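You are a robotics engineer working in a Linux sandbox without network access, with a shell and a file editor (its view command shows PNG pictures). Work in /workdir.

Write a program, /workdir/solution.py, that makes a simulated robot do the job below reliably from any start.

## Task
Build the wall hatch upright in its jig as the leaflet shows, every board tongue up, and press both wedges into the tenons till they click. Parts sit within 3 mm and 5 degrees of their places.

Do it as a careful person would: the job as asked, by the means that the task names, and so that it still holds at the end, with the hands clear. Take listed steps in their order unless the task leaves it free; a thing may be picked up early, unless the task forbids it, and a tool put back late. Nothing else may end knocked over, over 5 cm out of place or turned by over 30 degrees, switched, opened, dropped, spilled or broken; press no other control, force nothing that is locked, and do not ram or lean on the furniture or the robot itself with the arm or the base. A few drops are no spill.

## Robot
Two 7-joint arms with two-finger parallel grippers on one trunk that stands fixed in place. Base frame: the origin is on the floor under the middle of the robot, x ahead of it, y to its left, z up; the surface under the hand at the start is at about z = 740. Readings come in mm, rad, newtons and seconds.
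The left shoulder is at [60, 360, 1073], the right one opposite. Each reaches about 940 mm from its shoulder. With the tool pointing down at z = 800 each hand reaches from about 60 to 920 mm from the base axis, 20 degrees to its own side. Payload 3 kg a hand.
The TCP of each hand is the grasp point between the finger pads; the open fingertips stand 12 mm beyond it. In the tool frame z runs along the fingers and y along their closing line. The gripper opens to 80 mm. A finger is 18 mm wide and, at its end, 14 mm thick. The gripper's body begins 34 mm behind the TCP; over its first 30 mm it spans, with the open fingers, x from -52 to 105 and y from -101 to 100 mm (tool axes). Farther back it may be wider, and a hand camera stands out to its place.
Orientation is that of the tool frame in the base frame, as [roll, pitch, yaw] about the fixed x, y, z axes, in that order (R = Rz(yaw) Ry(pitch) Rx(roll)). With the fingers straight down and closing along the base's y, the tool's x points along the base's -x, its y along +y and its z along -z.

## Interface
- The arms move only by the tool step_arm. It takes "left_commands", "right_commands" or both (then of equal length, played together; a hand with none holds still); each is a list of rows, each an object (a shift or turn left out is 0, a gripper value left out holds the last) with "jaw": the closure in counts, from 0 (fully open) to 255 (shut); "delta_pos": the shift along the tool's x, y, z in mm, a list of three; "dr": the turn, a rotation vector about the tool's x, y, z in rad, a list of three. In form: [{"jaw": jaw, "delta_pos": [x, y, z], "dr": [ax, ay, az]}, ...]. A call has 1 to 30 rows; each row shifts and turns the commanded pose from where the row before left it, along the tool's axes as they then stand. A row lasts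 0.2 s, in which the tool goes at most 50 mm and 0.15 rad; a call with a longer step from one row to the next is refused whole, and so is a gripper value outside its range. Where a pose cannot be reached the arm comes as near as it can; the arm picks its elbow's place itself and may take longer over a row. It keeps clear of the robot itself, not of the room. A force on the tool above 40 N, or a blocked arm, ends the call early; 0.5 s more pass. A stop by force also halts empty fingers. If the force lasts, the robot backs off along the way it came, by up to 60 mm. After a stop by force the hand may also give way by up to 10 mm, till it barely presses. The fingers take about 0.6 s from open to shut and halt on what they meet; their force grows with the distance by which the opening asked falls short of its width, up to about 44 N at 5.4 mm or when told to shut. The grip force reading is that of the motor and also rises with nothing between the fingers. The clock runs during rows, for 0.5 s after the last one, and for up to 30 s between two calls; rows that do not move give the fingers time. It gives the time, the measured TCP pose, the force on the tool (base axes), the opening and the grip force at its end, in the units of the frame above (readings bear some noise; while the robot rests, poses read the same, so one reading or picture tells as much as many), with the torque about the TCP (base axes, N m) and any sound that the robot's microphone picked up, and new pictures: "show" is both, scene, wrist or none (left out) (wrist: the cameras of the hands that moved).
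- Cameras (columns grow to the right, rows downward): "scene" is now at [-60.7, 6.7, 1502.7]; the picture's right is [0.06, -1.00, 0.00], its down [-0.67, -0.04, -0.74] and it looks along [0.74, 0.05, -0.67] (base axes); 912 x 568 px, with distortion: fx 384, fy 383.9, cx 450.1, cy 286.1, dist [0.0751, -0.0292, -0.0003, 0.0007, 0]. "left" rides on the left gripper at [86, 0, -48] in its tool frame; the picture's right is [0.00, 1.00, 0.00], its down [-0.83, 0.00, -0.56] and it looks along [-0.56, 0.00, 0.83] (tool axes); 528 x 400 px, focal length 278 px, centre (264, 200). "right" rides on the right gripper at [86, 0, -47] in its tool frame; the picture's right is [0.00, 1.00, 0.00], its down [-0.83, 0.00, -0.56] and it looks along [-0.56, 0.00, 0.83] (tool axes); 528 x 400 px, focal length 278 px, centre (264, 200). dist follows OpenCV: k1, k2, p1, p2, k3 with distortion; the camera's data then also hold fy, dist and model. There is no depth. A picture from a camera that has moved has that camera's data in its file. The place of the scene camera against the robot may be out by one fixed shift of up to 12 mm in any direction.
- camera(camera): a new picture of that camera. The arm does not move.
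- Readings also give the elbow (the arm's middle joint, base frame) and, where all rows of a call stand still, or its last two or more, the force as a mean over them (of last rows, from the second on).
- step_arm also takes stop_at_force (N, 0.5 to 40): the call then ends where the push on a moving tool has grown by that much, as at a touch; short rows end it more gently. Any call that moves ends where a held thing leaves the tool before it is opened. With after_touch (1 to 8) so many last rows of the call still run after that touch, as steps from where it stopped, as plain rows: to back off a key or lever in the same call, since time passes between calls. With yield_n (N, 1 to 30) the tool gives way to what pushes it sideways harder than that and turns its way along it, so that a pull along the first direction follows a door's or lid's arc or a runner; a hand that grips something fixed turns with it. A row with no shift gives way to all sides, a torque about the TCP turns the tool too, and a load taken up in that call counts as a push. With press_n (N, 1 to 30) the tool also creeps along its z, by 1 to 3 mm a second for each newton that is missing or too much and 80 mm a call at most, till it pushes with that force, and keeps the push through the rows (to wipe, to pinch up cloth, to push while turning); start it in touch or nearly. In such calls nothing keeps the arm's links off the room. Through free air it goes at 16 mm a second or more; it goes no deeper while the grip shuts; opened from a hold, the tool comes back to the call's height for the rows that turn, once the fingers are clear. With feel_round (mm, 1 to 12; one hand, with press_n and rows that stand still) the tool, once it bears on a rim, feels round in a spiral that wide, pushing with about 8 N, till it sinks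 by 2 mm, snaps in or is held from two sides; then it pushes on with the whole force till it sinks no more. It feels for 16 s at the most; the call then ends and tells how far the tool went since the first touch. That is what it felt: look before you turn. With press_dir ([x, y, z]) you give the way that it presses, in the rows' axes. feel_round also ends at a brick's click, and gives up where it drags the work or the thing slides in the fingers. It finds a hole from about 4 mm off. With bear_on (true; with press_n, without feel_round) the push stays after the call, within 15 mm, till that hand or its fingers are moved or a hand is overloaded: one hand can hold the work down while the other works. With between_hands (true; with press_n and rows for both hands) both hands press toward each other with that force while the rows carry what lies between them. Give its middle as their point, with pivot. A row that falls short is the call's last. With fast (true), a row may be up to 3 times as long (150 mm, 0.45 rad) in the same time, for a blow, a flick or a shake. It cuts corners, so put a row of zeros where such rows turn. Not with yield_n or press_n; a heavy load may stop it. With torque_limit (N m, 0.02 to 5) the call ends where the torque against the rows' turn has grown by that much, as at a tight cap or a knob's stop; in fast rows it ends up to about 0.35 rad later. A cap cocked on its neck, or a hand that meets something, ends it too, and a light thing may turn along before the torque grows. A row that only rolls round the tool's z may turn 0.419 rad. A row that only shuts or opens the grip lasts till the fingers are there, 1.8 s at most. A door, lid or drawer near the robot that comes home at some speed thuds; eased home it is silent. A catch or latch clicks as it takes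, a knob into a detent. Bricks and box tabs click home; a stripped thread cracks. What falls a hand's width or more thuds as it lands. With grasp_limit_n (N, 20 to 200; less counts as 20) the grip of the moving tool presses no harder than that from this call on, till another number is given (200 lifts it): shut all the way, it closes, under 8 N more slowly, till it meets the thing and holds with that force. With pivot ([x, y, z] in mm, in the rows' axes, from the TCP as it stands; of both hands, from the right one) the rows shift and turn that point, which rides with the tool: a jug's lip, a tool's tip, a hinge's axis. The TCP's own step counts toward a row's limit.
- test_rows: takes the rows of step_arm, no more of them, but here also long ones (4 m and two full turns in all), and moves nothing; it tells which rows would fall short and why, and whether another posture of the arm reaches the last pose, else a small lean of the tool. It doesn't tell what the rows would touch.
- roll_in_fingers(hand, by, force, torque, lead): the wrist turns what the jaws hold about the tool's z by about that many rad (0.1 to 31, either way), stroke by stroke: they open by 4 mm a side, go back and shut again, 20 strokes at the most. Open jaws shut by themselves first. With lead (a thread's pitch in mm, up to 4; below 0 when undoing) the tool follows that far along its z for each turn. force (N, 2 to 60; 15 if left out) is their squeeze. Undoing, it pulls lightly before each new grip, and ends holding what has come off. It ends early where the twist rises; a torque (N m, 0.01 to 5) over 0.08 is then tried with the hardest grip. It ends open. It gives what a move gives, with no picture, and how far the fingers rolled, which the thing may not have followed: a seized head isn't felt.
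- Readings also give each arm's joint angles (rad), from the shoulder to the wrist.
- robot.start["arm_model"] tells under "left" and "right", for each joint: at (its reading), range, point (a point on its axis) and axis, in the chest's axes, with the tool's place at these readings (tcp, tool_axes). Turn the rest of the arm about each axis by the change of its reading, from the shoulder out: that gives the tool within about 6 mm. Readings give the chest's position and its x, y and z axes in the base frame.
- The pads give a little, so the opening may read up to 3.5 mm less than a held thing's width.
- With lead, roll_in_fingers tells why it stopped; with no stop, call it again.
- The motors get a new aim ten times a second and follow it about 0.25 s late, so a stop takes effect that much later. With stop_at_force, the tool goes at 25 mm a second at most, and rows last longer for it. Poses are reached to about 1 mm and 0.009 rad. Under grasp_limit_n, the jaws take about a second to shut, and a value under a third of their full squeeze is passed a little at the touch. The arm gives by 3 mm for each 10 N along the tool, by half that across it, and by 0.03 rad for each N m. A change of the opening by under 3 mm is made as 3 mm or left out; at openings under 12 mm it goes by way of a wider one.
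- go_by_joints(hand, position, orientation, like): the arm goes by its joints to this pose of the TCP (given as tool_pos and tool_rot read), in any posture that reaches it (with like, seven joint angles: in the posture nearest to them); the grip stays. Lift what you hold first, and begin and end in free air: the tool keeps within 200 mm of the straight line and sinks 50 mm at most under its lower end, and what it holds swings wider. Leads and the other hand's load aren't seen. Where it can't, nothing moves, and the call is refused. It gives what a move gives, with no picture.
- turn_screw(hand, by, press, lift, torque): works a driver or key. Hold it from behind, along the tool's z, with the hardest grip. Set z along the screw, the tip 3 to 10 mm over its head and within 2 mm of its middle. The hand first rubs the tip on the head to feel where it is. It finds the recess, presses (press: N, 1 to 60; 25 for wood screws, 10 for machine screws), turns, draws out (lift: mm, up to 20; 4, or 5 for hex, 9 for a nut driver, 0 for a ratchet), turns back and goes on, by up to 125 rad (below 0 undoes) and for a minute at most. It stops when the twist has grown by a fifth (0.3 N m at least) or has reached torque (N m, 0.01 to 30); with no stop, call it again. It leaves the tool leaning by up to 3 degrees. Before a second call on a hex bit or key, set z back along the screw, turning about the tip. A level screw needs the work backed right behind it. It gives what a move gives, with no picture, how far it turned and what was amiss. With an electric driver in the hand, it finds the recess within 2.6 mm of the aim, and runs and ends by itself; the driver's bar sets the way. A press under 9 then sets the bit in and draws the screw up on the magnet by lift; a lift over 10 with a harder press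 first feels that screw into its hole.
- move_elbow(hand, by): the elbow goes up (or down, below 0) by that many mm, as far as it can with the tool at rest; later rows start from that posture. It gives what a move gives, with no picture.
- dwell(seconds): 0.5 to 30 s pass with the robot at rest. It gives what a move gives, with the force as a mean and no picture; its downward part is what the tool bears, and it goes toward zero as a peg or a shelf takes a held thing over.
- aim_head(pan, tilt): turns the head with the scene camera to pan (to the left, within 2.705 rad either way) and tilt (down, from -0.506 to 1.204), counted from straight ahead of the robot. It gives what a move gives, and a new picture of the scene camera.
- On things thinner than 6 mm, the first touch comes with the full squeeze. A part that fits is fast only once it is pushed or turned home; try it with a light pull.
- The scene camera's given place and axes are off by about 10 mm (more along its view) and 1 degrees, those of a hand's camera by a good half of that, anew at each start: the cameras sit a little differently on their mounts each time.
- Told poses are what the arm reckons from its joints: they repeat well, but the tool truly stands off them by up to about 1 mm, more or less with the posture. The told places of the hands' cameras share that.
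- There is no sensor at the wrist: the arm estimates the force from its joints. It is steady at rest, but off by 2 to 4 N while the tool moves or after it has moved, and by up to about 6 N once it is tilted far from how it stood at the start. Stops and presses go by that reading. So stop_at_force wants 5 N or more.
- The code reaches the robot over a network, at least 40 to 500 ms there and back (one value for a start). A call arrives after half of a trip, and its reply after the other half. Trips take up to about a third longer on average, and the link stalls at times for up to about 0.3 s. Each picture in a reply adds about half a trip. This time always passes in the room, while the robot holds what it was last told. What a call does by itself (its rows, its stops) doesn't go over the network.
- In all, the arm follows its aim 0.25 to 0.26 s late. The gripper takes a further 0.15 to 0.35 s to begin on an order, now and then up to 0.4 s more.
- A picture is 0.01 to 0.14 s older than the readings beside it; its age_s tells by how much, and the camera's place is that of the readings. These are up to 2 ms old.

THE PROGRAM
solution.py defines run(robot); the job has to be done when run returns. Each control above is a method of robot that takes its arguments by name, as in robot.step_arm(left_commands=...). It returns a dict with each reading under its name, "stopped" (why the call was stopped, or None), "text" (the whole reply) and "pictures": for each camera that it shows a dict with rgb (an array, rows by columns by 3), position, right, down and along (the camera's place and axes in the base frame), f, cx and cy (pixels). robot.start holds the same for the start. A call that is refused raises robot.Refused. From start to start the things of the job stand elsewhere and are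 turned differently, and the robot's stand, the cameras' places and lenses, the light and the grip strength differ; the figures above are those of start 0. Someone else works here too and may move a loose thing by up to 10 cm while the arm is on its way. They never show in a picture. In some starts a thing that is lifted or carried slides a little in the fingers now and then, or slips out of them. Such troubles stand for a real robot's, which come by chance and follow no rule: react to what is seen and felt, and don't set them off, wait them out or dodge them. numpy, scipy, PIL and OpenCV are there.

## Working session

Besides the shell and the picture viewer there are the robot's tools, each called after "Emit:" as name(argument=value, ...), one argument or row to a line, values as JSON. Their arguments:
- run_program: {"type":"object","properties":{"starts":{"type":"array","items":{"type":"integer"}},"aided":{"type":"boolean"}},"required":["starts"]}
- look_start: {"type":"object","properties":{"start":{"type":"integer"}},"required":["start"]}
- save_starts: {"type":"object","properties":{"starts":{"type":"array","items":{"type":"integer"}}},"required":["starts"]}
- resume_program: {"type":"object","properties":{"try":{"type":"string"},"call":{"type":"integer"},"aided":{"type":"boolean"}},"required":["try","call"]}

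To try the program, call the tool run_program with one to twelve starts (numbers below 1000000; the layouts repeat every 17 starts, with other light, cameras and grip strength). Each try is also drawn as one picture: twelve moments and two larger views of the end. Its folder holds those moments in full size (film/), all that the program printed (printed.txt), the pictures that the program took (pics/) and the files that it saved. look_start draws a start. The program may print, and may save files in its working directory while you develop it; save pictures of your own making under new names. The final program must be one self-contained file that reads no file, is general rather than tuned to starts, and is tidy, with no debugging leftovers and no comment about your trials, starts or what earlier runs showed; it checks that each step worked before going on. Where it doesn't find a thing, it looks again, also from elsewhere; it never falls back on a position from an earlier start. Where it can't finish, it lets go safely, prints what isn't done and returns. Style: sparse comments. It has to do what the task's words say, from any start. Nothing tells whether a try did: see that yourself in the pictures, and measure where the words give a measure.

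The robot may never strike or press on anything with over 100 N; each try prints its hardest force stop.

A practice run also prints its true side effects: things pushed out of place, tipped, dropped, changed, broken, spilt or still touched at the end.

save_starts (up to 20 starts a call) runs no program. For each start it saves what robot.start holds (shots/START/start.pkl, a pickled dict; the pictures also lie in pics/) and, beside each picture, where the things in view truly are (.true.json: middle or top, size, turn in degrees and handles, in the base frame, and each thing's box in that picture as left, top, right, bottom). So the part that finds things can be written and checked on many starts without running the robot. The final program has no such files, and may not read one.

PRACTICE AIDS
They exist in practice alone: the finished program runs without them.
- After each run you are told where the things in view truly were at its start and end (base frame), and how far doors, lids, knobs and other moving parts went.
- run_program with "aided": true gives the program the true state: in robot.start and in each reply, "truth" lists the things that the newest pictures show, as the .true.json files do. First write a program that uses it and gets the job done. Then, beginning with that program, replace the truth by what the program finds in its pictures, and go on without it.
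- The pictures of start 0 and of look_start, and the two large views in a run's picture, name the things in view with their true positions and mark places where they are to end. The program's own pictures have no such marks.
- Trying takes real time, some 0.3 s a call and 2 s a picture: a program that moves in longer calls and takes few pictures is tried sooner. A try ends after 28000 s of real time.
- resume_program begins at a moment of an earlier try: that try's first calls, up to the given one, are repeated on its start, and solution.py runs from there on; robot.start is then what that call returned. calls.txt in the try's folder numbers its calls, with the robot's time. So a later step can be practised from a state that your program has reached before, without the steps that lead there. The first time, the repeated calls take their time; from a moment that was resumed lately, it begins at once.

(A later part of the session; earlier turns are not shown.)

```bash
cd /workdir && cat src/b_parts.py src/c_arm.py; cat torture2.py; cat debug.py | head -150
```

```text
# ---------------------------------------------------------------- shapes

HAND = np.array([box(21, 101, (-62, -34)), box(32, 102, (-128, -62)), box((-52, -20), 24, (-84, -43)),
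                 box((30, 80), 10, (-84, -58)), box((74, 105), 15, (-78, -38)),
                 box(44, 44, (-157, -100)), box((44, 90), 28, (-150, -104))])
FINGER = np.array([box(9, (0, 14), (-10, 12)), shift(0, 15, -19) @ turn(X, 40) @ box(10, 5, 12),
                   box(10.5, (10, 27), (-34, -23))])
EDGE_STEP = 1.5
# Log ratios red / green and green / blue, less those of the bench top, with their tolerances.
BROWN = (0.165, 0.035), (0.115, 0.1)
PALE = (0.005, 0.015), (0.05, 0.06)
GREEN = (-0.19, -0.04), (0.1, 0.06)


def hand_boxes(opening):
    finger = shift(0, opening / 2) @ FINGER
    return np.concatenate([finger, turn(Z, 180) @ finger, HAND])


def block(*spans, bevel=0.0, on='+z', beside='-x+x-y+y'):
    """A convex solid as rows of (normal, offset), bevelled where the faces in on meet those in beside."""
    B = box(*spans)
    faces = {sign + 'xyz'[i]: np.append(s * n, -s * n @ B[:3, 3] - B[i, i])
             for i, n in enumerate((X, Y, Z)) for sign, s in (('-', -1), ('+', 1))}
    return np.array([*faces.values()] + [(faces[a] + faces[b] + [0, 0, 0, bevel]) / 2 ** 0.5
                                         for a in faces for b in faces if bevel and a in on and b in beside])


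def taper(x, y, z, bottom, top):
    """A block that narrows across y, from the width top to the width bottom."""
    slope = (top - bottom) / 2 / (z[1] - z[0])
    flanks = [np.array([0, s, -slope, slope * z[0] - bottom / 2 - s * y]) / np.hypot(1, slope) for s in (-1, 1)]
    return np.vstack([block(x, 1, z)[[0, 1, 4, 5]], flanks])


class Kind:
    """One sort of thing: its looks, the room it takes, its grips, and the marks on it that lead the way in."""

    def __init__(self, name, colour, hull, solids, cuts=(), marks=(), flips=(0, 180)):
        self.name, self.colour, self.hull, self.solids, self.cuts = name, colour, np.array(hull), solids, cuts
        self.marks = np.array(marks, float)
        self.flips = [turn(Z, a) for a in flips]
        self.middle, self.size = self.hull[0, :3, 3], 2 * np.diag(self.hull[0])[:3]
        self.length = np.eye(3)[self.size.argmax()]
        self.core = aimed(self.middle, self.length, X + Y / 1e6)
        self.grips = np.zeros((0, 4, 4))
        self.widths, self.depths, self.costs = np.zeros((3, 0))
        self.points, self.tangents, self.faces = self.trace_edges()
        scattered = np.concatenate([carry(B, RANDOM.uniform(-0.8, 0.8, (40, 3))) for B in self.hull])
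        self.inside = scattered[self.contains(scattered)]

    def contains(self, points):
        def within(bodies):
            return np.any([(points @ body[:, :3].T < -body[:, 3]).all(-1) for body in bodies], 0)
        return within(self.solids) & ~within(self.cuts) if self.cuts else within(self.solids)

    def trace_edges(self):
        """Points along the edges, with the direction and the two faces' normals at each."""
        planes = np.unique(np.concatenate([*self.solids, *(-cut for cut in self.cuts)]).round(6), axis=0)
        steps, found = (np.arange(-120, 180) + 0.43) * EDGE_STEP, {}
        for a, b in itertools.combinations(planes, 2):
            tangent = np.cross(a[:3], b[:3])
            if norm(tangent) > 0.1:
                tangent = unit(tangent) * np.sign(tangent @ [1, 2, 4])
                dual = inv([a[:3], b[:3], tangent])
                points = dual @ [-a[3], -b[3], 0] + steps[:, None] * tangent
                around = np.array([[-1, -1, 0], [-1, 1, 0], [1, -1, 0], [1, 1, 0]]) @ dual.T * 0.02
                solid = self.contains(points[:, None] + around)
                for point in points[solid[:, 0] & ~solid[:, 3] & (solid[:, 1] == solid[:, 2])]:
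                    found.setdefault((*point.round(2), *tangent.round(2)), (point, tangent, (a[:3], b[:3])))
        return [np.array(column) for column in zip(*found.values())]

    def add_grips(self, face, approach, closing, width, depths, leans, spots=(0,), cost=0.0):
        """Grips from one face, the fingertips so deep past it: at spots along it, leaning about the closing line."""
        rows = list(itertools.product(depths, both(leans), both(spots), (1, -1)))
        grips = np.array([aimed(face + np.cross(approach, closing) * spot + approach * (depth - tip_depth(lean)),
                                approach, closing * side) @ turn(Y, lean) for depth, lean, spot, side in rows])
        costs = np.array([cost + 0.5 * depths.index(depth) + abs(lean) / 100 + (spot / 70) ** 2
                          for depth, lean, spot, _ in rows])
        free = clearance(grips[:, None] @ HAND, self.hull) > 3.5
        self.grips = np.concatenate([self.grips, grips[free]])
        self.widths = np.append(self.widths, [width] * free.sum())
        self.depths = np.append(self.depths, np.array(rows)[free, 0])
        self.costs = np.append(self.costs, costs[free])


def tip_depth(lean):
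    return 12 * np.cos(np.radians(lean)) + 9 * abs(np.sin(np.radians(lean)))


def both(values):
    return sorted({s * v for v in values for s in (1, -1)})


RAIL_HEIGHT, BOARD_HEIGHT, TONGUE, STILE_BODY = 34, 36, 5.5, 217
MORTISE_Y, TENON_Y, FOOT, HEAD, JIG_WALL = 116, -4, 30, 34, 25.7
NOTCHES = range(-125, 126, 50)


def make_rail(name, tongued):
    tongue = (1.75, 94, (RAIL_HEIGHT, RAIL_HEIGHT + TONGUE))
    body = (13, 140, (0, RAIL_HEIGHT))
    cuts = [block(7.4, (y - 10.4, y + 10.4), (-1, 35)) for y in (MORTISE_Y, -MORTISE_Y)]
    marks = [(0, MORTISE_Y, 0), (0, -MORTISE_Y, 0)]
    if tongued:
        solids = [block(*body), block(*tongue, bevel=1, beside='-x+x')]
        kind = Kind(name, BROWN, [box(*body), box(*tongue)], solids, cuts, marks)
    else:
        kind = Kind(name, BROWN, [box(*body)], [block(*body)], cuts + [block(2.5, 106, (-1, 6))], marks)
    leans, spots, height = (0, 10, 20, 30), (0, 25, 50, 80), RAIL_HEIGHT + TONGUE * tongued
    kind.add_grips(Z * RAIL_HEIGHT, -Z, X, 26, (24, 17), leans, spots)
    kind.add_grips(Z * RAIL_HEIGHT, -Z, X, 26, (11,), (0, 20), (0, 40), cost=2)
    kind.add_grips(Z * 0, Z, X, 26, (23, 13), (0, 15, 30), (0, 40, 80))
    for s in (X, -X):
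        kind.add_grips(s * 13 + Z * height / 2, -s, Z, height, (22,), (0, 15, 30), (0, 40, 80))
    return kind


def make_stile():
    body, tenon = (13, 17, (0, STILE_BODY)), (7, (TENON_Y - 10, TENON_Y + 10), (-FOOT, STILE_BODY + HEAD))
    top = STILE_BODY + HEAD
    kind = Kind('stile', BROWN, [box(*body), box(*tenon)], [block(*body), block(*tenon, bevel=2, on='-z+z')],
                [block(6.5, (9.3, 18), (-1, STILE_BODY + 1)), taper(8, TENON_Y, (top - 20, top + 1), 2, 7.2)],
                [(0, TENON_Y, -FOOT)], flips=(0,))
    leans, spots = (0, 10, 20, 35), (0, 25, 50)
    for s in (X, -X):
        kind.add_grips(s * 13 + kind.middle, -s, Y, 34, (22.5, 17), leans, spots)
    for s in (Y, -Y):
        kind.add_grips(s * 17 + kind.middle, -s, X, 26, (27,), leans, spots)
        kind.add_grips(s * 17 + kind.middle, -s, X, 26, (15,), (0, 20), (0, 40), cost=1.5)
    kind.add_grips(Y * TENON_Y + Z * top, -Z, X, 14, (30,), (0, 10), cost=0.5)
    return kind


def make_board(name, slotted):
    body, tongue = (6, 102, (0, BOARD_HEIGHT)), (1.75, 102, (BOARD_HEIGHT, BOARD_HEIGHT + TONGUE))
    solids = [block(*body, bevel=1.5, on='-z+z', beside='-x+x'), block(*tongue, bevel=1, beside='-x+x')]
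    cuts = [block(2.5, 103, (-1, 6))] + [block(7, 36, (15, 27), bevel=3.5, on='-z+z', beside='-y+y')] * slotted
    kind = Kind(name, BROWN if slotted else PALE, [box(*body), box(*tongue)], solids, cuts, [Y * 102, -Y * 102])
    height, spots = BOARD_HEIGHT + TONGUE, (0, 6, 12, 18, 25, 40)
    kind.add_grips(Z * BOARD_HEIGHT, -Z, X, 12, (22,), (0, 10, 15, 20), spots)
    kind.add_grips(Z * BOARD_HEIGHT, -Z, X, 12, (31,), (0, 5, 10), spots, cost=0.2)
    kind.add_grips(Z * BOARD_HEIGHT, -Z, X, 12, (22,), (0, 20), (80,))
    kind.add_grips(Z * BOARD_HEIGHT, -Z, X, 12, (11,), (0, 20), (0, 25, 70), cost=2)
    kind.add_grips(Z * 0, Z, X, 12, (24, 12), (0, 20), (0, 40, 80))
    for s in (X, -X):
        kind.add_grips(s * 6 + Z * height / 2, -s, Z, height, (16, 10, 8), (0, 25), (0, 40, 70))
    return kind


def make_wedge():
    kind = Kind('wedge', BROWN, [box(6.5, 4, (0, 38))], [taper(6.5, 0, (0, 38), 2, 8)], marks=[(0, 0, 0)])
    kind.add_grips(Z * 38, -Z, X, 13, (12,), (0, 10, 20))
    for s in (1, -1):
        flank = turn(X, -4.5 * s)[:3, 1] * s
        kind.add_grips(Y * 3.3 * s + Z * 29, -flank, X, 13, (12, 5.5, 4.5, 3.5), (0, 10, 20))
        kind.add_grips(X * 6.5 * s + Z * 29, -X * s, Y, 7.5, (11, 8), (0, 15, 30), cost=0.5)
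    return kind


def make_jig():
    walls = [(x, y, (0, JIG_WALL)) for x in ((13.8, 32), (-32, -13.8)) for y in ((50, 130), (-130, -50))]
    stops = [(19.4, y, (0, 20)) for y in ((141.2, 152.8), (-152.8, -141.2))]
    plate = (50, 165, (-12, 0))
    return Kind('jig', GREEN, [box(*plate)] + [box(*b) for b in walls + stops],
                [block(*plate, bevel=1)] + [block(*b, bevel=1.5) for b in walls + stops])


def make_holder():
    blocks = [(15.3, 58.3, (0, 5)), (15.3, 44.3, (0, 18.8))]
    return Kind('wedge holder', GREEN, [box(*b) for b in blocks], [block(*b) for b in blocks])


def make_rack():
    strips, ends = ((60, 80), (-80, -60)), [-143.5, *(x + side for x in NOTCHES for side in (-6.7, 6.7)), 143.5]
    blocks = [(143.5, y, (0, 8)) for y in strips] + [(10, 60, (0, 6))]
    blocks += [(x, y, (0, 18.3)) for x in zip(ends[::2], ends[1::2]) for y in strips]
    return Kind('board rack', GREEN, [box(*b) for b in blocks], [block(*b) for b in blocks])


JIG, HOLDER, RACK, STILE, WEDGE = make_jig(), make_holder(), make_rack(), make_stile(), make_wedge()
TONGUED_RAIL, GROOVED_RAIL = make_rail('tongued rail', True), make_rail('grooved rail', False)
PALE_BOARD, SLOTTED_BOARD = make_board('pale board', False), make_board('slotted board', True)
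PARTS = collections.Counter({TONGUED_RAIL: 1, STILE: 2, PALE_BOARD: 5, SLOTTED_BOARD: 1, GROOVED_RAIL: 1, WEDGE: 2})
NESTS = {RACK: [((PALE_BOARD, SLOTTED_BOARD), shift(x, 0, 8)) for x in NOTCHES],
         HOLDER: [((WEDGE,), shift(0, y, 6)) for y in (25, -25)]}


class Thing:
    def __init__(self, kind, pose):
        self.kind, self.pose = kind, pose

    @property
    def boxes(self):
        return self.pose @ self.kind.hull

    @property
    def middle(self):
        return carry(self.pose, self.kind.middle)

    @property
    def span(self):
        """The way from one end to the other."""
        return self.pose[:3, :3] @ (self.kind.length * self.kind.size)

    @contextlib.contextmanager
    def imagined_at(self, pose):
        before, self.pose = self.pose, pose
        yield
        self.pose = before


def boxes_of(things):
    return np.concatenate([HAND[:0], *(thing.boxes for thing in things)])

# ---------------------------------------------------------------- arms

REST = np.array([0.2, 0.5, 0.0, 1.7, 0.0, 1.0, -0.8])
STIFF = np.array([0.5, 1.0, 0.7, 0.3, 0.25, 0.3, 0.05])
STRETCHED = 0.52


class Chain:
    """Kinematics and rough shape of one arm."""

    def __init__(self, start, name):
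        model = start['arm_model'][name]
        chest = frame(start['chest position'], np.transpose(start['chest axes']))
        self.side = 1 if name == 'left' else -1
        self.zero = np.array(model['at'])
        self.low, self.high = np.transpose(model['range']).copy()
        self.low[3] = STRETCHED
        self.points = p = carry(chest, np.array(model['point']))
        self.axes = a = unit(np.array(model['axis']) @ chest[:3, :3].T)
        self.tool = chest @ aimed(model['tcp'], model['tool_axes'][2], model['tool_axes'][1])
        self.screws = np.zeros((7, 4, 4))
        self.screws[:, :3, :3] = np.cross(np.eye(3), a[:, None])
        self.screws[:, :3, 3] = np.cross(p, a)
        elbow_axis, wrist_axis = (v * np.sign(v @ Y) * -self.side for v in (a[3], a[5]))
        forearm = aimed(p[5], a[4] * np.sign(a[4] @ (p[5] - p[3])), wrist_axis)
        wrist = aimed(p[5], self.tool[:3, 2], wrist_axis)
        out = np.sign(wrist[:3, 0] @ (p[6] - p[5]))
        self.links = np.array([aimed(p[1], p[3] - p[1], elbow_axis) @ box(75, 110, (0, 390)),
                               forearm @ box(62, 62, (-400, -150)), forearm @ box(55, (-50, 125), (-190, 48)),
                               wrist @ box(sorted([-48 * out, 132 * out]), (-44, 50), (-82, 51))])
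        self.link_joints = [2, 4, 4, 5]
        self.stock = np.clip(RANDOM.normal(REST, [0.6, 0.45, 0.5, 0.6, 1.6, 0.6, 1.8], (40000, 7)), self.low, self.high)
        self.stock_keys = self.key(self.reach(self.stock))

    @staticmethod
    def key(T):
        return np.concatenate([T[:, :3, 3] / 250, T[:, :3, 0] * 0.7, T[:, :3, 2] * 1.3], 1).astype(np.float32)

    def frames(self, q):
        angle = (q - self.zero)[..., None, None]
        steps = np.eye(4) + np.sin(angle) * self.screws + (1 - np.cos(angle)) * (self.screws @ self.screws)
        for i in range(1, 7):
            steps[..., i, :, :] = steps[..., i - 1, :, :] @ steps[..., i, :, :]
        return steps

    def reach(self, q):
        return self.frames(q)[..., 6, :, :] @ self.tool

    def boxes(self, q, on_tool, tool=None):
        frames = self.frames(q)
        tool = frames[..., 6, :, :] @ self.tool if tool is None else tool
        return np.concatenate([tool[..., None, :, :] @ on_tool, frames[..., self.link_joints, :, :] @ self.links], -3)

    def strain(self, q):
        room = np.minimum(q - self.low, self.high - q)
        return ((q - REST) ** 2 @ STIFF) * 0.3 + (np.maximum(0.35 - room, 0) ** 2).sum(-1) * 12

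    def solve(self, goals, q, rounds, ease=0.0):
        """Least-motion inverse kinematics, as the arm does it; with ease it also relaxes the posture."""
        for i in range(rounds + 1):
            frames = self.frames(q)
            tool = frames[:, 6] @ self.tool
            error = np.concatenate([goals[:, :3, 3] - tool[:, :3, 3],
                                    300 * rotation_vector(goals[:, :3, :3] @ tool[:, :3, :3].swapaxes(1, 2))], 1)
            if i == rounds:
                return q, norm(error, axis=1) < 0.5
            axes = (frames[..., :3, :3] @ self.axes[..., None])[..., 0]
            arms = tool[:, None, :3, 3] - (frames[..., :3, :3] @ self.points[..., None])[..., 0] - frames[..., :3, 3]
            J = np.concatenate([np.cross(axes, arms), 300 * axes], 2)
            wish = (REST - q) * STIFF + 3 * (np.maximum(self.low + 0.35 - q, 0) - np.maximum(q + 0.35 - self.high, 0))
            wish = wish * (ease if i < rounds - 5 else 0)
            rest = error[..., None] - J.swapaxes(1, 2) @ wish[..., None]
            step = wish + (J @ np.linalg.solve(J.swapaxes(1, 2) @ J + 10 * np.eye(6), rest))[..., 0]
            q = np.clip(q + step / np.maximum(1, abs(step).max(1, keepdims=True) / 0.4), self.low, self.high)

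    def postures(self, goals, seeds=4):
        """A few relaxed postures for each tool pose: (n, seeds, 7), and which of them reach it."""
        nearness = 2 * self.key(goals) @ self.stock_keys.T - (self.stock_keys ** 2).sum(1)
        q = self.stock[np.argpartition(-nearness, seeds, axis=1)[:, :seeds]].reshape(-1, 7)
        q, good = self.solve(np.repeat(goals, seeds, 0), q, 22, ease=0.25)
        return q.reshape(-1, seeds, 7), good.reshape(-1, seeds)

    def spare_reach(self, T):
        shoulder, elbow, wrist = self.points[[1, 3, 5]]
        length = norm(elbow - shoulder) + norm(wrist - elbow)
        at_tool, seen = carry(inv(self.tool), wrist), (inv(T) @ np.append(shoulder, 1))[..., :3]
        return length - np.hypot(norm(seen[..., :2], axis=-1) - norm(at_tool[:2]), seen[..., 2] - at_tool[2])


class Arm(Chain):
    """One arm's state and its plain moves."""

    def __init__(self, robot, name):
        super().__init__(robot.start, name)
        self.robot, self.name = robot, name
        self.load = self.grip = self.other = None
        self.read(robot.start)
        self.aim, self.heard, self.goes = self.pose, '', 0
        self.picture, self.bench_tint = robot.start['pictures'][name], 0.0
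        self.mount = inv(self.pose) @ told_pose(self.picture)

    def read(self, reply):
        position, angles, joints, self.width = (reply[f'{self.name}_{key}']
                                                for key in ('tool_pos', 'tool_rot', 'joint angles', 'width'))
        self.q, self.pose = np.array(joints), frame(position, Rotation.from_euler('xyz', angles).as_matrix())
        if self.load:
            self.load.pose = self.pose @ inv(self.grip)

    def hold(self, thing, grip):
        self.load, self.grip, self.goes = thing, grip, 0

    @property
    def on_tool(self):
        hand = hand_boxes(self.width)
        return np.concatenate([hand, inv(self.grip) @ self.load.kind.hull]) if self.load else hand

    @property
    def body(self):
        return self.boxes(self.q, hand_boxes(self.width), self.pose)

    def view_from(self, tool, opening):
        """What the camera would have before it at a tool pose."""
        blockers = np.concatenate([tool @ hand_boxes(opening)[:2 * len(FINGER)], self.other.body])
        return View(self.picture, tool @ self.mount, blockers, self.bench_tint)

    def shoot(self):
        self.picture = self.robot.camera(camera=self.name)['pictures'][self.name]
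        return self.view_from(self.pose, self.width)

    def take_in(self, reply):
        self.heard += str(reply.get('heard', ''))
        for arm in (self, self.other):
            arm.read(reply)
        for arm in (self, self.other):
            if arm.load and arm.width < 2:
                lost, arm.load = arm.load, None
                raise Lost(lost)
        return reply

    def call(self, control, aim, **arguments):
        """Makes a move; tells whether it went all the way."""
        reply = control(**arguments)
        arrived = not reply['stopped'] and not any('out of reach' in key for key in reply)
        self.read(reply)
        self.aim = aim if arrived else self.pose
        self.take_in(reply)
        if 'left the tool' in str(reply['stopped']):
            self.take_in(self.robot.dwell(seconds=0.6))
        return arrived

    def step(self, aim, rows, **options):
        return self.call(self.robot.step_arm, aim, **{f'{self.name}_commands': rows}, **options)

    def slide(self, goal, stride=25, **options):
        """A straight move of the tool."""
        start = self.aim
        way, spin = (goal - start)[:3, 3], rotation_vector(start[:3, :3].T @ goal[:3, :3])
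        n = min(29, int(1 + max(norm(way) / stride, norm(spin) / 0.1)))
        axes = start[:3, :3] @ Rotation.from_rotvec(np.arange(n)[:, None] * spin / n).as_matrix()
        rows = [{'delta_pos': (way @ a / n).tolist(), 'dr': (spin / n).tolist()} for a in axes]
        return self.step(goal, rows + [{}], **options)

    def lower(self, height, force, stride=25):
        """Lowers the tool to a height or a touch; gives what is left of the way."""
        if self.aim[2, 3] > height:
            self.slide(shift(0, 0, height - self.aim[2, 3]) @ self.aim, stride, stop_at_force=force)
        return self.pose[2, 3] - height

    def bear_down(self, way, force, **options):
        """A level move under a steady push down."""
        self.slide(frame(way) @ self.aim, 6, press_n=force, press_dir=(-self.aim[2, :3]).tolist(), **options)
        self.aim = self.pose

    def feel_in(self):
        self.step(self.aim, [{}] * 3, press_n=10, feel_round=3, press_dir=(-self.aim[2, :3]).tolist())
        self.aim = self.pose

    def jaws(self, opening):
        self.step(self.aim, [{'jaw': round(255 * (1 - min(opening, 80) / 80))}])

    def swing(self, q, pose):
        """Goes to a nearby posture by the joints or, where the robot refuses that, by short straight moves."""
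        try:
            arrived = self.call(self.robot.go_by_joints, pose, hand=self.name, position=pose[:3, 3].tolist(),
                                orientation=roll_pitch_yaw(pose), like=q.tolist())
        except self.robot.Refused:
            arrived = all(self.slide(stop) for stop in [*self.reach(np.linspace(self.q, q, 7)[1:-1]), pose])
        if not arrived:
            raise Trouble(f'the {self.name} arm was stopped on its way')


def told_pose(picture):
    return aimed(picture['position'], picture['along'], picture['down'])

# ======== forced doubts about seated parts, to practise the recovery
class T: rng = None; done = set(); seat = None; drop = False
_enter2 = Job.enter
def enter2(self, arm, seat, bottom, fall):
    T.seat = seat
    T.drop = seat.name not in T.done and 'board' in seat.name and T.rng.random() < 0.3
    try: return _enter2(self, arm, seat, bottom, fall)
    finally: T.drop = False
Job.enter = enter2
_ls2 = Job.locate_seated
def ls2(self, part, supports, observer, looks):
    if T.seat.name not in T.done and T.rng.random() < (0.9 if T.seat.name == 'board 4' else 0.3):
        T.done.add(T.seat.name); log('DROP', D.calls, 'blind', T.seat.name); D.events.append(f'{D.calls}:BLIND {T.seat.name}'); raise Lost(part)
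    return _ls2(self, part, supports, observer, looks)
Job.locate_seated = ls2
def SABOTAGE(spy, name, k):
    if T.rng is None: T.rng = np.random.default_rng(int(abs(np.sum(spy.start['left_tool_pos'])) * 1000))
    if not (T.drop and name == 'step_arm' and k.get('stop_at_force') == 16): return
    T.drop = False; T.done.add(T.seat.name); arm = next(a for a in D.job.arms if a.load); r = spy.robot
    r.step_arm(**{arm.name + '_commands': [{'jaw': round(255 * (1 - (arm.width + 7) / 80))}, {}, {}]})
    reply = r.step_arm(**{arm.name + '_commands': [{'jaw': 255}]})
    log('DROP', D.calls, brief(arm.load)); D.events.append(f'{D.calls}:DROP {T.seat.name}'); arm.read(reply); arm.aim = arm.pose
    arm.take_in(reply)


# ======== development harness (not part of the final program)
import sys, pickle, builtins, time, traceback
_log = open('log.txt', 'w', buffering=1)
np.set_printoptions(precision=2, suppress=True, linewidth=250)
def log(*a): builtins.print(*a, file=_log)
def print(*a): log(*a); builtins.print(*a)
def six(T): return np.r_[T[:3, 3], np.degrees(rotation_vector(T[:3, :3]))].round(1)
class D: calls = 0; job = None; truth = None; truths = {}; clock = 0; events = []; t0 = time.process_time()
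def brief(x):
    if isinstance(x, Thing): return f'{x.kind.name}{x.middle.round(1)}'
    if isinstance(x, (Arm, Seat, Kind)): return x.name
    if isinstance(x, Evidence): return 'E(%d %.2f %.2f %.2f)' % x
    if isinstance(x, np.ndarray): return str(x[:3, 3].round(1)) if x.shape == (4, 4) else str(x.round(1)) if x.size < 4 else '.'
    if isinstance(x, (list, tuple)): return '[' + ' '.join(brief(y) for y in x[:4]) + (f' ..{len(x)}]' if len(x) > 4 else ']')
    if isinstance(x, float): return '%.1f' % x
    return str(x) if isinstance(x, (int, np.integer, str, bool, type(None))) else '.'
def traced(cls, name, after=False):
    f = getattr(cls, name); static = isinstance(cls.__dict__.get(name), staticmethod)
    def g(*a, **k):
        head = name + ' ' + ' '.join(brief(x) for x in (*a[0 if static or cls is Arm else 1:], *k.values()))
        if not after: log('>', D.calls, head)
        try: r = f(*a, **k)
        except Exception as e:
            if not getattr(e, 'told', 0):
                e.told = 1; log('!!', D.calls, name, type(e).__name__, e); D.events.append(f'{D.calls}:{name}:{e}')
                if not isinstance(e, (Trouble, Unfinishable)): log(traceback.format_exc())
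            raise
        if after: log('=', D.calls, head, '->', brief(r))
        return r
    setattr(cls, name, staticmethod(g) if static else g)
for n in 'survey calibrate search look_round grasp nudge put_down hand_over insert confirm press_home check_pick locate_seated let_go'.split(): traced(Job, n)
traced(Job, 'enter', True); traced(Arm, 'lower', True); traced(Planner, 'plan_pick', True); traced(Planner, 'plan_nudge', True)
_feel = Arm.feel_in
def feel_in(self): D.events.append(f'{D.calls}:feel {self.load.kind.name}'); _feel(self)
Arm.feel_in = feel_in
_measure = Job.measure
def measure(self, arm, *a, **k):
    log('>', D.calls, 'measure', arm.name, brief(a[:2]), k); g = arm.grip; t = time.process_time()
    try: ok = _measure(self, arm, *a, **k)
    except Trouble as e:
        if not getattr(e, 'told', 0): e.told = 1; log('!!', e); D.events.append(f'{D.calls}:measure:{e}')
        raise
    if not ok: log('!!', D.calls, 'not made out'); D.events.append(f'{D.calls}:not made out {arm.load.kind.name}'); return ok
    if norm(rotation_vector((inv(arm.grip) @ g)[:3, :3])) > 2: D.events.append(f'{D.calls}:FLIP')
    log('  in hand change', six(inv(arm.grip) @ g), brief(arm.load), '%.1fs' % (time.process_time() - t))
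    for t in D.truth or []:
        if norm(arm.load.middle - t['centre']) < 15: log('   truth', t['name'], t['centre'], t['yaw'], t['tilt'])
    return ok
Job.measure = measure
_evidence = evidence
def evidence(views, thing, others):
    r = _evidence(views, thing, others)
    if sys._getframe(1).f_code.co_name not in ('<lambda>', '<dictcomp>') and not (sys._getframe(1).f_code.co_name == 'find_part' and r.speaks_against): log('   ', len(views), 'views', brief(thing), brief(r))
    return r
_accept = Job.accept
def accept(self, seat, part):
    log('PLACED', seat.name, six(inv(seat.home(part)) @ part.pose), 'cpu %.0f' % (time.process_time() - D.t0)); _accept(self, seat, part)
Job.accept = accept
_fm = Job.find_missing
def find_missing(self, views, *a):
    old = list(self.things); _fm(self, views, *a)
    for t in self.things:
        if t not in old and len(old) > 8:
            near = min(D.truths.values(), key=lambda u: norm(t.middle - u['centre']), default=None)
            log('  FOUND', brief(t), 'span', unit(t.span).round(2), 'up', t.pose[2, :3].round(2), near and (near['name'], near['centre'], near['yaw'], near['tilt']))
    if self.missing(): log('  still missing', [k.name for k in self.missing()], [(u['name'], u['centre'], u['yaw'], u['tilt']) for u in D.truths.values() if all(norm(t.middle - u['centre']) > 8 for t in self.things)])
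Job.find_missing = find_missing
_nudge = Job.nudge
def nudge(self, part, pose, press, on_top):
    way = (press[2][-2] - press[2][2])[:3, 3]; D.events.append(f"{D.calls}:{on_top and 'drag' or 'push'}")
    log('  NUDGE', on_top, 'from', part.middle.round(), unit(part.span).round(2), 'press', press[2][2][:3, 3].round(), press[2][2][:3, 2].round(2), 'way', way.round(), 'to', carry(pose, part.kind.middle).round(), unit(Thing(part.kind, pose).span).round(2)); _nudge(self, part, pose, press, on_top)
Job.nudge = nudge
_search = Job.search
def search(self, seats): D.truths = {}; return _search(self, seats)
Job.search = search
class Spy:
    def __init__(s, robot): s.robot, s.start, s.Refused = robot, robot.start, robot.Refused
    def __getattr__(s, name):
        def f(**k):
            SABOTAGE(s, name, k)
            try: r = getattr(s.robot, name)(**k)
            except s.Refused as e: log('REFUSED', name, e); raise
            D.calls += 1; D.clock = r.get('clock', D.clock)
            odd = {a: b for a, b in r.items() if a not in s.start and 'mean' not in a and 'allow' not in a and a != 'truth'}
            if name == 'camera':
                D.truth = r.get('truth'); J = D.job; D.truths.update({tuple(u['centre']): u for u in D.truth or []})
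                p = dict(r['pictures'][k['camera']]); p['rgb'] = cv2.imencode('.png', p['rgb'])[1]
                pickle.dump(dict(cam=k['camera'], picture=p, truth=D.truth, things=[(t.kind.name, t.pose) for t in J.things], front=J.front, sides=J.sides, table=J.table, unexplored=J.unexplored, placed={n: J.things.index(t) for n, t in J.placed.items()},
                    arms={a.name: dict(q=a.q, pose=a.pose, width=a.width, mount=a.mount, tint=a.bench_tint, load=J.things.index(a.load) if a.load else None) for a in J.arms}),
                    open('%03d_%s.pkl' % (D.calls, k['camera']), 'wb'))
                log('     ', D.calls, 'shot', k['camera'])
            else:
                h = k.get('hand') or ('left' if 'left_commands' in k else 'right')
                log('     ', D.calls, r['clock'], h[0], name[:4], r[h + '_tool_pos'], 'w', r[h + '_width'], r[h + '_wrist_force'], np.array(r[h + '_joint angles']), str(odd or '')[:260])
                if name == 'go_by_joints' and r['stopped'] and 'left the tool' not in r['stopped']: D.events.append(f'{D.calls}:BUMP {r["stopped"][:40]}')
            return r
        return f
_init = Job.__init__
def init(self, robot): D.job = self; _init(self, robot)
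Job.__init__ = init
_run = run
def SABOTAGE(spy, name, k): pass
def run(robot):
    try: _run(Spy(robot))
    finally: print('calls', D.calls, 'clock', D.clock, 'cpu %.0f' % (time.process_time() - D.t0), '; '.join(e.replace('lost track of a', 'lost')[:50] for e in D.events[:24]))
```

```bash
cd /workdir && ls runs | tail -12; cat lc.py; ./lc.py 029_start105 150 190 | cut -c1-230
```

```text
028_start5004
028_start5005
028_start5006
028_start5007
029_start104
029_start105
029_start108
029_start110
029_start113
029_start114
029_start116
029_start5004
#!/usr/bin/env python
# lc.py run from to [g]: compact log between call numbers; g keeps joint moves
import sys,re
run,a,b=sys.argv[1],int(sys.argv[2]),int(sys.argv[3]); c=0; last=None; rep=0
for l in open(f'/workdir/runs/{run}/log.txt'):
    l=re.sub(r' +',' ',l).replace('[ ','[').strip(); w=l.split()
    if not w: continue
    n=w[1] if w[0] in('>','=','!!') and len(w)>1 else w[0]
    if n.isdigit() and w[1:2]!=['views']: c=int(n)
    if not a<=c<=b: continue
    if len(sys.argv)<5 and (' shot ' in l or 'go_b' in l and '{' not in l): continue
    l=re.sub(r' \[(-?[\d.]+ *){7}\]','',l)
    if l==last: continue
    last=l; print(l[:230])
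151 361.8 l step [696.3, -131.8, 851.5] w 79.6 [-0.8, -1.8, -2.8]
2 views stile[785.8 -112.4 942.3] E(476 0.78 0.57 1.00)
in hand change stile[785.8 -112.4 942.3] 3.0s
truth grooved stile [785.0, -112.0, 944.0] 90.0 0
153 364.6 r step [785.0, -115.7, 1066.1] w 13.9 [-0.4, 0.4, -1.7]
154 366.3 r step [785.1, -115.4, 1052.2] w 13.9 [0.6, 2.0, -0.8]
155 368.1 r step [785.6, -116.2, 1035.7] w 13.9 [0.4, 0.4, -0.8]
= 155 lower right 1035.8 9 -> -0.1
156 370.2 r step [785.2, -116.2, 1018.5] w 13.9 [-0.7, 0.0, 4.6]
= 156 lower right 1014.8 16 -> 3.7
= 156 enter right right stile 1017.8 0 -> True
157 372.2 r step [785.3, -116.3, 1018.5] w 25.8 [-0.2, 0.0, 0.4]
158 373.7 r step [785.1, -115.9, 1051.6] w 25.8 [1.6, 1.0, 0.2]
> 158 confirm right stile stile[785.2 -113.2 894. ] left
DROP 158 blind right stile
!! 158 confirm Lost lost track of a stile
> 158 search [right stile]
> 158 look_round 330
173 407.3 r step [837.3, -174.5, 990.6] w 79.6 [-0.7, 0.8, -1.0]
175 411.2 r go_b [820.1, -155.6, 984.1] w 79.6 [11.4, -3.6, -0.5] {'stops so far': '1, the hardest at 40 N', 'stopped (right hand)': 'the force on the tool passed its limit at 40 N (the readings are from after the stop); the comma
176 413.2 r go_b [821.1, -175.0, 1004.5] w 79.6 [3.7, -0.9, -1.3] {'stops so far': '2, the hardest at 60 N', 'stopped (right hand)': 'the force on the tool passed its limit at 60 N (the readings are from after the stop); the comma
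177 414.8 r go_b [820.5, -170.7, 1010.7] w 79.6 [-1.5, 0.7, -1.8] {'stops so far': '3, the hardest at 60 N', 'stopped (right hand)': 'the force on the tool passed its limit at 44 N (the readings are from after the stop); the comma
178 416.4 r go_b [808.2, -152.2, 1007.6] w 79.6 [0.1, -5.5, 3.4] {'stops so far': '4, the hardest at 60 N', 'stopped (right hand)': 'the force on the tool passed its limit at 44 N (the readings are from after the stop); the comman
179 418.4 r go_b [769.5, -159.2, 1008.8] w 79.6 [20.0, -1.4, 8.5] {'stops so far': '5, the hardest at 60 N', 'stopped (right hand)': 'the force on the tool passed its limit at 59 N (the readings are from after the stop); the comma
180 419.9 r go_b [771.0, -158.2, 1014.8] w 79.6 [12.6, -4.8, 5.3] {'stops so far': '6, the hardest at 60 N', 'stopped (right hand)': 'the force on the tool passed its limit at 54 N (the readings are from after the stop); the comma
4 views pale board[643.8 -305. 765.2] E(636 0.58 0.45 0.77)
4 views pale board[693.9 -305. 765.5] E(1061 0.72 0.51 0.96)
4 views slotted board[744.1 -305.4 765.4] E(1165 0.63 0.62 0.99)
4 views pale board[794.1 -305.2 765.4] E(818 0.67 0.44 0.91)
4 views pale board[844.2 -305.5 765.1] E(566 0.56 0.32 0.78)
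4 views pale board[894.5 -305.7 764.3] E(223 0.39 0.35 0.61)
4 views wedge[659.1 25.7 764.8] E(55 0.57 0.56 1.00)
4 views wedge[659.2 -24.6 764.7] E(46 0.59 0.54 0.97)
4 views grooved rail[752.5 450.6 756.8] E(20 nan 0.62 nan)
4 views stile[784. -111.9 893.3] E(791 0.69 0.64 1.00)
FOUND stile[784. -111.9 893.3] span up ('grooved stile', [784.0, -113.0, 897.0], 90.0, 0)
= 180 plan_pick [stile[784. -111.9 893.3]] [right stile] 1.0 -> [stile[784. -111.9 893.3] left 85 0 ..5]
> 180 grasp stile[784. -111.9 893.3] left 85 0 . 9
181 425.8 r go_b [501.8, -429.9, 1070.1] w 79.6 [1.4, -0.8, -0.6] {'stops so far': '6, the hardest at 60 N'}
182 429.1 l go_b [689.9, 242.1, 1100.7] w 79.6 [-0.4, 0.1, -0.6] {'stops so far': '6, the hardest at 60 N'}
183 431.8 l go_b [728.5, -79.9, 1087.3] w 79.6 [-0.8, -1.9, -3.5] {'stops so far': '6, the hardest at 60 N'}
184 434.3 l go_b [754.9, -117.0, 1035.9] w 79.6 [-1.5, -0.1, -1.9] {'stops so far': '6, the hardest at 60 N'}
185 435.7 l go_b [773.3, -111.8, 998.8] w 79.6 [-0.1, -1.2, -2.2] {'stops so far': '6, the hardest at 60 N'}
186 437.5 l step [773.4, -111.6, 998.5] w 42.8 [-0.2, -1.1, -2.0] {'stops so far': '6, the hardest at 60 N'}
> 186 check_pick left stile[784. -111.9 893.3]
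1 views stile[784.4 -111.9 893. ] E(268 0.85 0.73 1.00)
188 439.6 l step [773.4, -111.6, 998.5] w 42.8 [-0.3, -1.2, -2.0] {'stops so far': '6, the hardest at 60 N'}
189 442.9 l step [773.9, -111.1, 943.1] w 42.8 [0.0, -2.6, -4.2] {'stops so far': '6, the hardest at 60 N'}
190 445.0 l step [773.9, -111.1, 943.2] w 33.6 [0.1, -2.7, -4.0] {'stops so far': '6, the hardest at 60 N'}
```

```bash
cd /workdir && cat runs/029_start114/printed.txt | cut -c1-1500; cat runs/029_start105/printed.txt | cut -c1-1500; ./lc.py 029_start114 745 790 g | cut -c1-260
```

```text
Stopped, can not find the wedge. Not done: left wedge.
calls 1178 clock 2253.7 cpu 444 171:BLIND right stile; 171:confirm:lost stile; 189:BUMP stopped (right hand): the force on the t; 190:BUMP stopped (right hand): the force on the t; 191:BUMP stopped (right hand): the force on the t; 225:BLIND board 1; 225:confirm:lost pale board; 378:BLIND board 4; 378:confirm:lost pale board; 474:DROP board 6; 489:not made out pale board; 499:not made out pale board; 507:insert:lost pale board; 643:feel wedge; 648:BLIND right wedge; 648:confirm:lost wedge; 768:insert:lost wedge; 1174:search:can not find the wedge
Stopped, gave up on the left wedge: lost track of a wedge. Not done: left wedge, right wedge.
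calls 1631 clock 4047.9 cpu 462 77:feel tongued rail; 158:BLIND right stile; 158:confirm:lost stile; 175:BUMP stopped (right hand): the force on the t; 176:BUMP stopped (right hand): the force on the t; 177:BUMP stopped (right hand): the force on the t; 178:BUMP stopped (right hand): the force on the t; 179:BUMP stopped (right hand): the force on the t; 180:BUMP stopped (right hand): the force on the t; 257:BLIND board 1; 257:confirm:lost pale board; 311:DROP board 2; 311:lower:lost pale board; 423:BLIND board 4; 423:confirm:lost pale board; 481:DROP board 5; 481:lower:lost slotted board; 601:BLIND top rail; 601:confirm:lost grooved rail; 693:feel wedge; 706:feel wedge; 724:feel wedge; 737:feel wedge; 781:feel wedge
745 shot right
6 views wedge[660.3 25. 764.7] E(48 0.63 0.59 0.78)
6 views wedge[784.9 115.9 1035.7] E(-2 0.37 nan 0.76)
6 views wedge[784.8 -116.8 1037.1] E(92 0.65 0.72 1.00)
FOUND wedge[784.8 -116.8 1037.1] span up ('tenon wedge', [785.0, -117.0, 1037.0], -90.0, 0)
> 745 confirm right wedge wedge[784.8 -116.8 1037.1] right
> 745 locate_seated wedge[784.8 -116.8 1037.1] [stile[785.1 -112.3 894.6] grooved rail[785.4 -0.3 1019.8]] right 1
746 1463.7 r go_b [739.8, -179.4, 1115.3] w 79.5 [0.1, -0.7, -0.1] {'stops so far': '3, the hardest at 58 N'}
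747 1465.6 r go_b [761.0, -186.7, 1080.7] w 79.5 [-1.0, 0.7, -0.7] {'stops so far': '3, the hardest at 58 N'}
748 shot right
1 views wedge[785.2 -116.8 1037.2] E(26 0.79 nan 1.00)
> 748 locate_seated wedge[785.2 -116.8 1037.2] [stile[785.3 -112.3 894.7] grooved rail[785.6 -0.2 1019.8]] right 2
749 shot right
750 1470.5 r go_b [745.4, -139.3, 1103.6] w 79.5 [0.8, -0.9, -2.6] {'stops so far': '3, the hardest at 58 N'}
751 shot right
2 views wedge[785.6 -116.8 1037.1] E(64 0.83 0.80 1.00)
> 751 press_home wedge[785.6 -116.8 1037.1] [0. 0. 0.] 1.0
752 1473.5 r step [745.3, -139.2, 1103.5] w 0.0 [0.9, -0.8, -2.6] {'stops so far': '3, the hardest at 58 N'}
753 1475.4 r go_b [786.7, -114.6, 1125.3] w 0.0 [-0.4, -0.6, 0.6] {'stops so far': '3, the hardest at 58 N'}
754 1482.1 r step [787.4, -114.8, 1068.4] w 0.0 [-1.1, -0.8, 16.4] {'heard': 'snap', 'stops so far': '3, the hardest at 58 N'}
= 754 lower right 1056.8 30 2 -> 11.6
755 1483.6 r step [786.3, -115.0, 1125.4] w 0.0 [-0.7, 0.3, -2.2] {'stops so far': '3, the hardest at 58 N'}
PLACED right wedge cpu 304
= 755 plan_pick [wedge[660.3 25. 764.7]] [left wedge] 1.0 -> [wedge[660.3 25. 764.7] left 2 0 ..5]
> 755 grasp wedge[660.3 25. 764.7] left 2 0 . 9
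756 1487.0 l go_b [605.5, 257.5, 991.7] w 79.7 [-1.6, -0.4, -0.6] {'stops so far': '3, the hardest at 58 N'}
757 1488.6 l go_b [610.9, 39.3, 864.0] w 79.7 [0.9, -0.4, 0.1] {'stops so far': '3, the hardest at 58 N'}
758 1489.7 l go_b [660.8, 24.9, 839.8] w 79.7 [-2.2, -1.7, 0.8] {'stops so far': '3, the hardest at 58 N'}
759 1491.6 l step [660.9, 25.1, 840.1] w 22.6 [-2.5, -1.6, 1.0] {'stops so far': '3, the hardest at 58 N'}
> 759 check_pick left wedge[660.3 25. 764.7]
760 shot left
1 views wedge[659.7 24.4 764.9] E(35 0.69 0.62 1.00)
761 1493.0 l step [660.1, 24.4, 840.7] w 22.6 [-0.9, -1.9, 1.7] {'stops so far': '3, the hardest at 58 N'}
762 1496.1 l step [659.3, 24.6, 785.3] w 22.6 [-1.4, -1.8, 2.0] {'stops so far': '3, the hardest at 58 N'}
763 1497.4 l step [659.3, 24.6, 785.4] w 12.6 [-1.3, -1.8, 1.9] {'stops so far': '3, the hardest at 58 N'}
764 1499.2 l step [660.2, 25.1, 840.5] w 12.6 [-0.9, -0.9, -0.7] {'stops so far': '3, the hardest at 58 N'}
> 764 measure left [] {}
765 shot left
1 views wedge[660.3 24.7 820.3] E(69 0.72 0.64 1.00)
in hand change wedge[660.3 24.7 820.3] 0.1s
truth tenon wedge [660.0, 25.0, 820.0] -90.0 1
> 765 insert left left wedge . [0. 0. 0.] 6
766 1502.9 l go_b [634.6, -27.2, 895.2] w 12.6 [0.4, -0.2, 1.5] {'stops so far': '3, the hardest at 58 N'}
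767 1505.4 l go_b [649.0, 94.5, 1006.0] w 12.6 [0.0, -2.2, 0.4] {'stops so far': '3, the hardest at 58 N'}
768 1506.7 l go_b [644.2, 141.2, 1035.1] w 0.0 [0.6, 0.4, 0.5] {'heard': 'thud', 'stops so far': '3, the hardest at 58 N', 'stopped (left hand)': 'the held thing left the tool; the commanded pose is now the measured one'}
!! 768 insert Lost lost track of a wedge
> 768 search [left wedge]
> 768 look_round 330
769 1509.4 l go_b [606.9, 134.9, 1001.8] w 0.0 [-0.7, -1.9, 1.1] {'heard': 'thud, thud', 'stops so far': '3, the hardest at 58 N'}
770 1510.9 l step [606.9, 134.9, 1001.8] w 79.8 [-0.8, -1.9, 1.1] {'stops so far': '3, the hardest at 58 N'}
771 shot left
772 1513.9 l go_b [637.0, 295.0, 953.6] w 79.8 [-1.3, -3.0, 0.8] {'stops so far': '3, the hardest at 58 N'}
773 shot left
774 1516.5 l go_b [579.4, 219.1, 959.3] w 79.8 [0.3, -1.0, 0.9] {'stops so far': '3, the hardest at 58 N'}
775 1518.8 l go_b [509.6, 153.1, 962.3] w 79.8 [-0.3, -1.0, 1.4] {'stops so far': '3, the hardest at 58 N'}
776 shot left
777 1521.0 l go_b [497.6, 429.8, 1070.2] w 79.8 [-1.1, -1.7, 1.4] {'stops so far': '3, the hardest at 58 N'}
778 1523.5 r go_b [643.5, 11.7, 1045.0] w 0.0 [-0.4, -1.3, -0.8] {'stops so far': '3, the hardest at 58 N'}
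779 1524.6 r go_b [640.1, 26.1, 966.4] w 0.0 [0.6, -0.7, -0.2] {'stops so far': '3, the hardest at 58 N'}
780 1526.3 r step [640.2, 25.8, 965.7] w 80.0 [0.8, -0.8, -0.3] {'stops so far': '3, the hardest at 58 N'}
781 shot right
782 1528.7 r go_b [544.4, 34.5, 942.2] w 80.0 [1.1, 1.1, -1.2] {'stops so far': '3, the hardest at 58 N'}
783 shot right
784 1530.6 r go_b [586.2, 77.7, 961.3] w 80.0 [0.5, -1.1, -3.3] {'stops so far': '3, the hardest at 58 N'}
785 1532.2 r go_b [604.3, 98.1, 984.7] w 80.0 [-0.3, -0.9, -1.8] {'stops so far': '3, the hardest at 58 N'}
786 shot right
6 views wedge[785.4 115.5 1036.2] E(0 nan nan nan)
6 views wedge[659.2 25.3 765.4] E(-14 0.22 0.18 0.00)
6 views wedge[659.1 -25.7 765.2] E(-20 0.16 0.10 0.00)
6 views wedge[749.1 -95.4 882.2] E(13 nan nan 0.97)
6 views wedge[746.1 -91.9 882.6] E(14 nan nan 0.97)
6 views wedge[747.2 -89.3 883.4] E(12 nan nan 1.00)
6 views wedge[747.9 -105.7 880. ] E(9 0.67 0.29 0.94)
6 views wedge[746.2 -91.9 882.5] E(16 nan nan 0.87)
6 views wedge[749.5 -95.3 882. ] E(15 nan nan 0.84)
6 views wedge[747.3 -89.3 883.4] E(13 nan nan 1.00)
6 views wedge[748.2 -105.7 879.9] E(14 0.72 0.33 0.97)
still missing ['wedge'] [('tenon wedge', [351.0, 230.0, 3.0], -14.0, 85)]
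> 786 look_round 220
787 1538.8 r go_b [633.0, -195.6, 1062.5] w 80.0 [-0.3, -0.9, 0.2] {'stops so far': '3, the hardest at 58 N'}
788 1540.7 r go_b [497.4, -430.5, 1070.0] w 80.0 [1.4, 0.6, -0.7] {'stops so far': '3, the hardest at 58 N'}
789 1542.4 l go_b [602.2, 308.0, 1009.7] w 79.8 [-0.9, 0.3, 0.8] {'stops so far': '3, the hardest at 58 N'}
790 1544.1 l go_b [643.0, 146.0, 898.8] w 79.8 [-0.1, -0.4, 1.1] {'stops so far': '3, the hardest at 58 N'}
```

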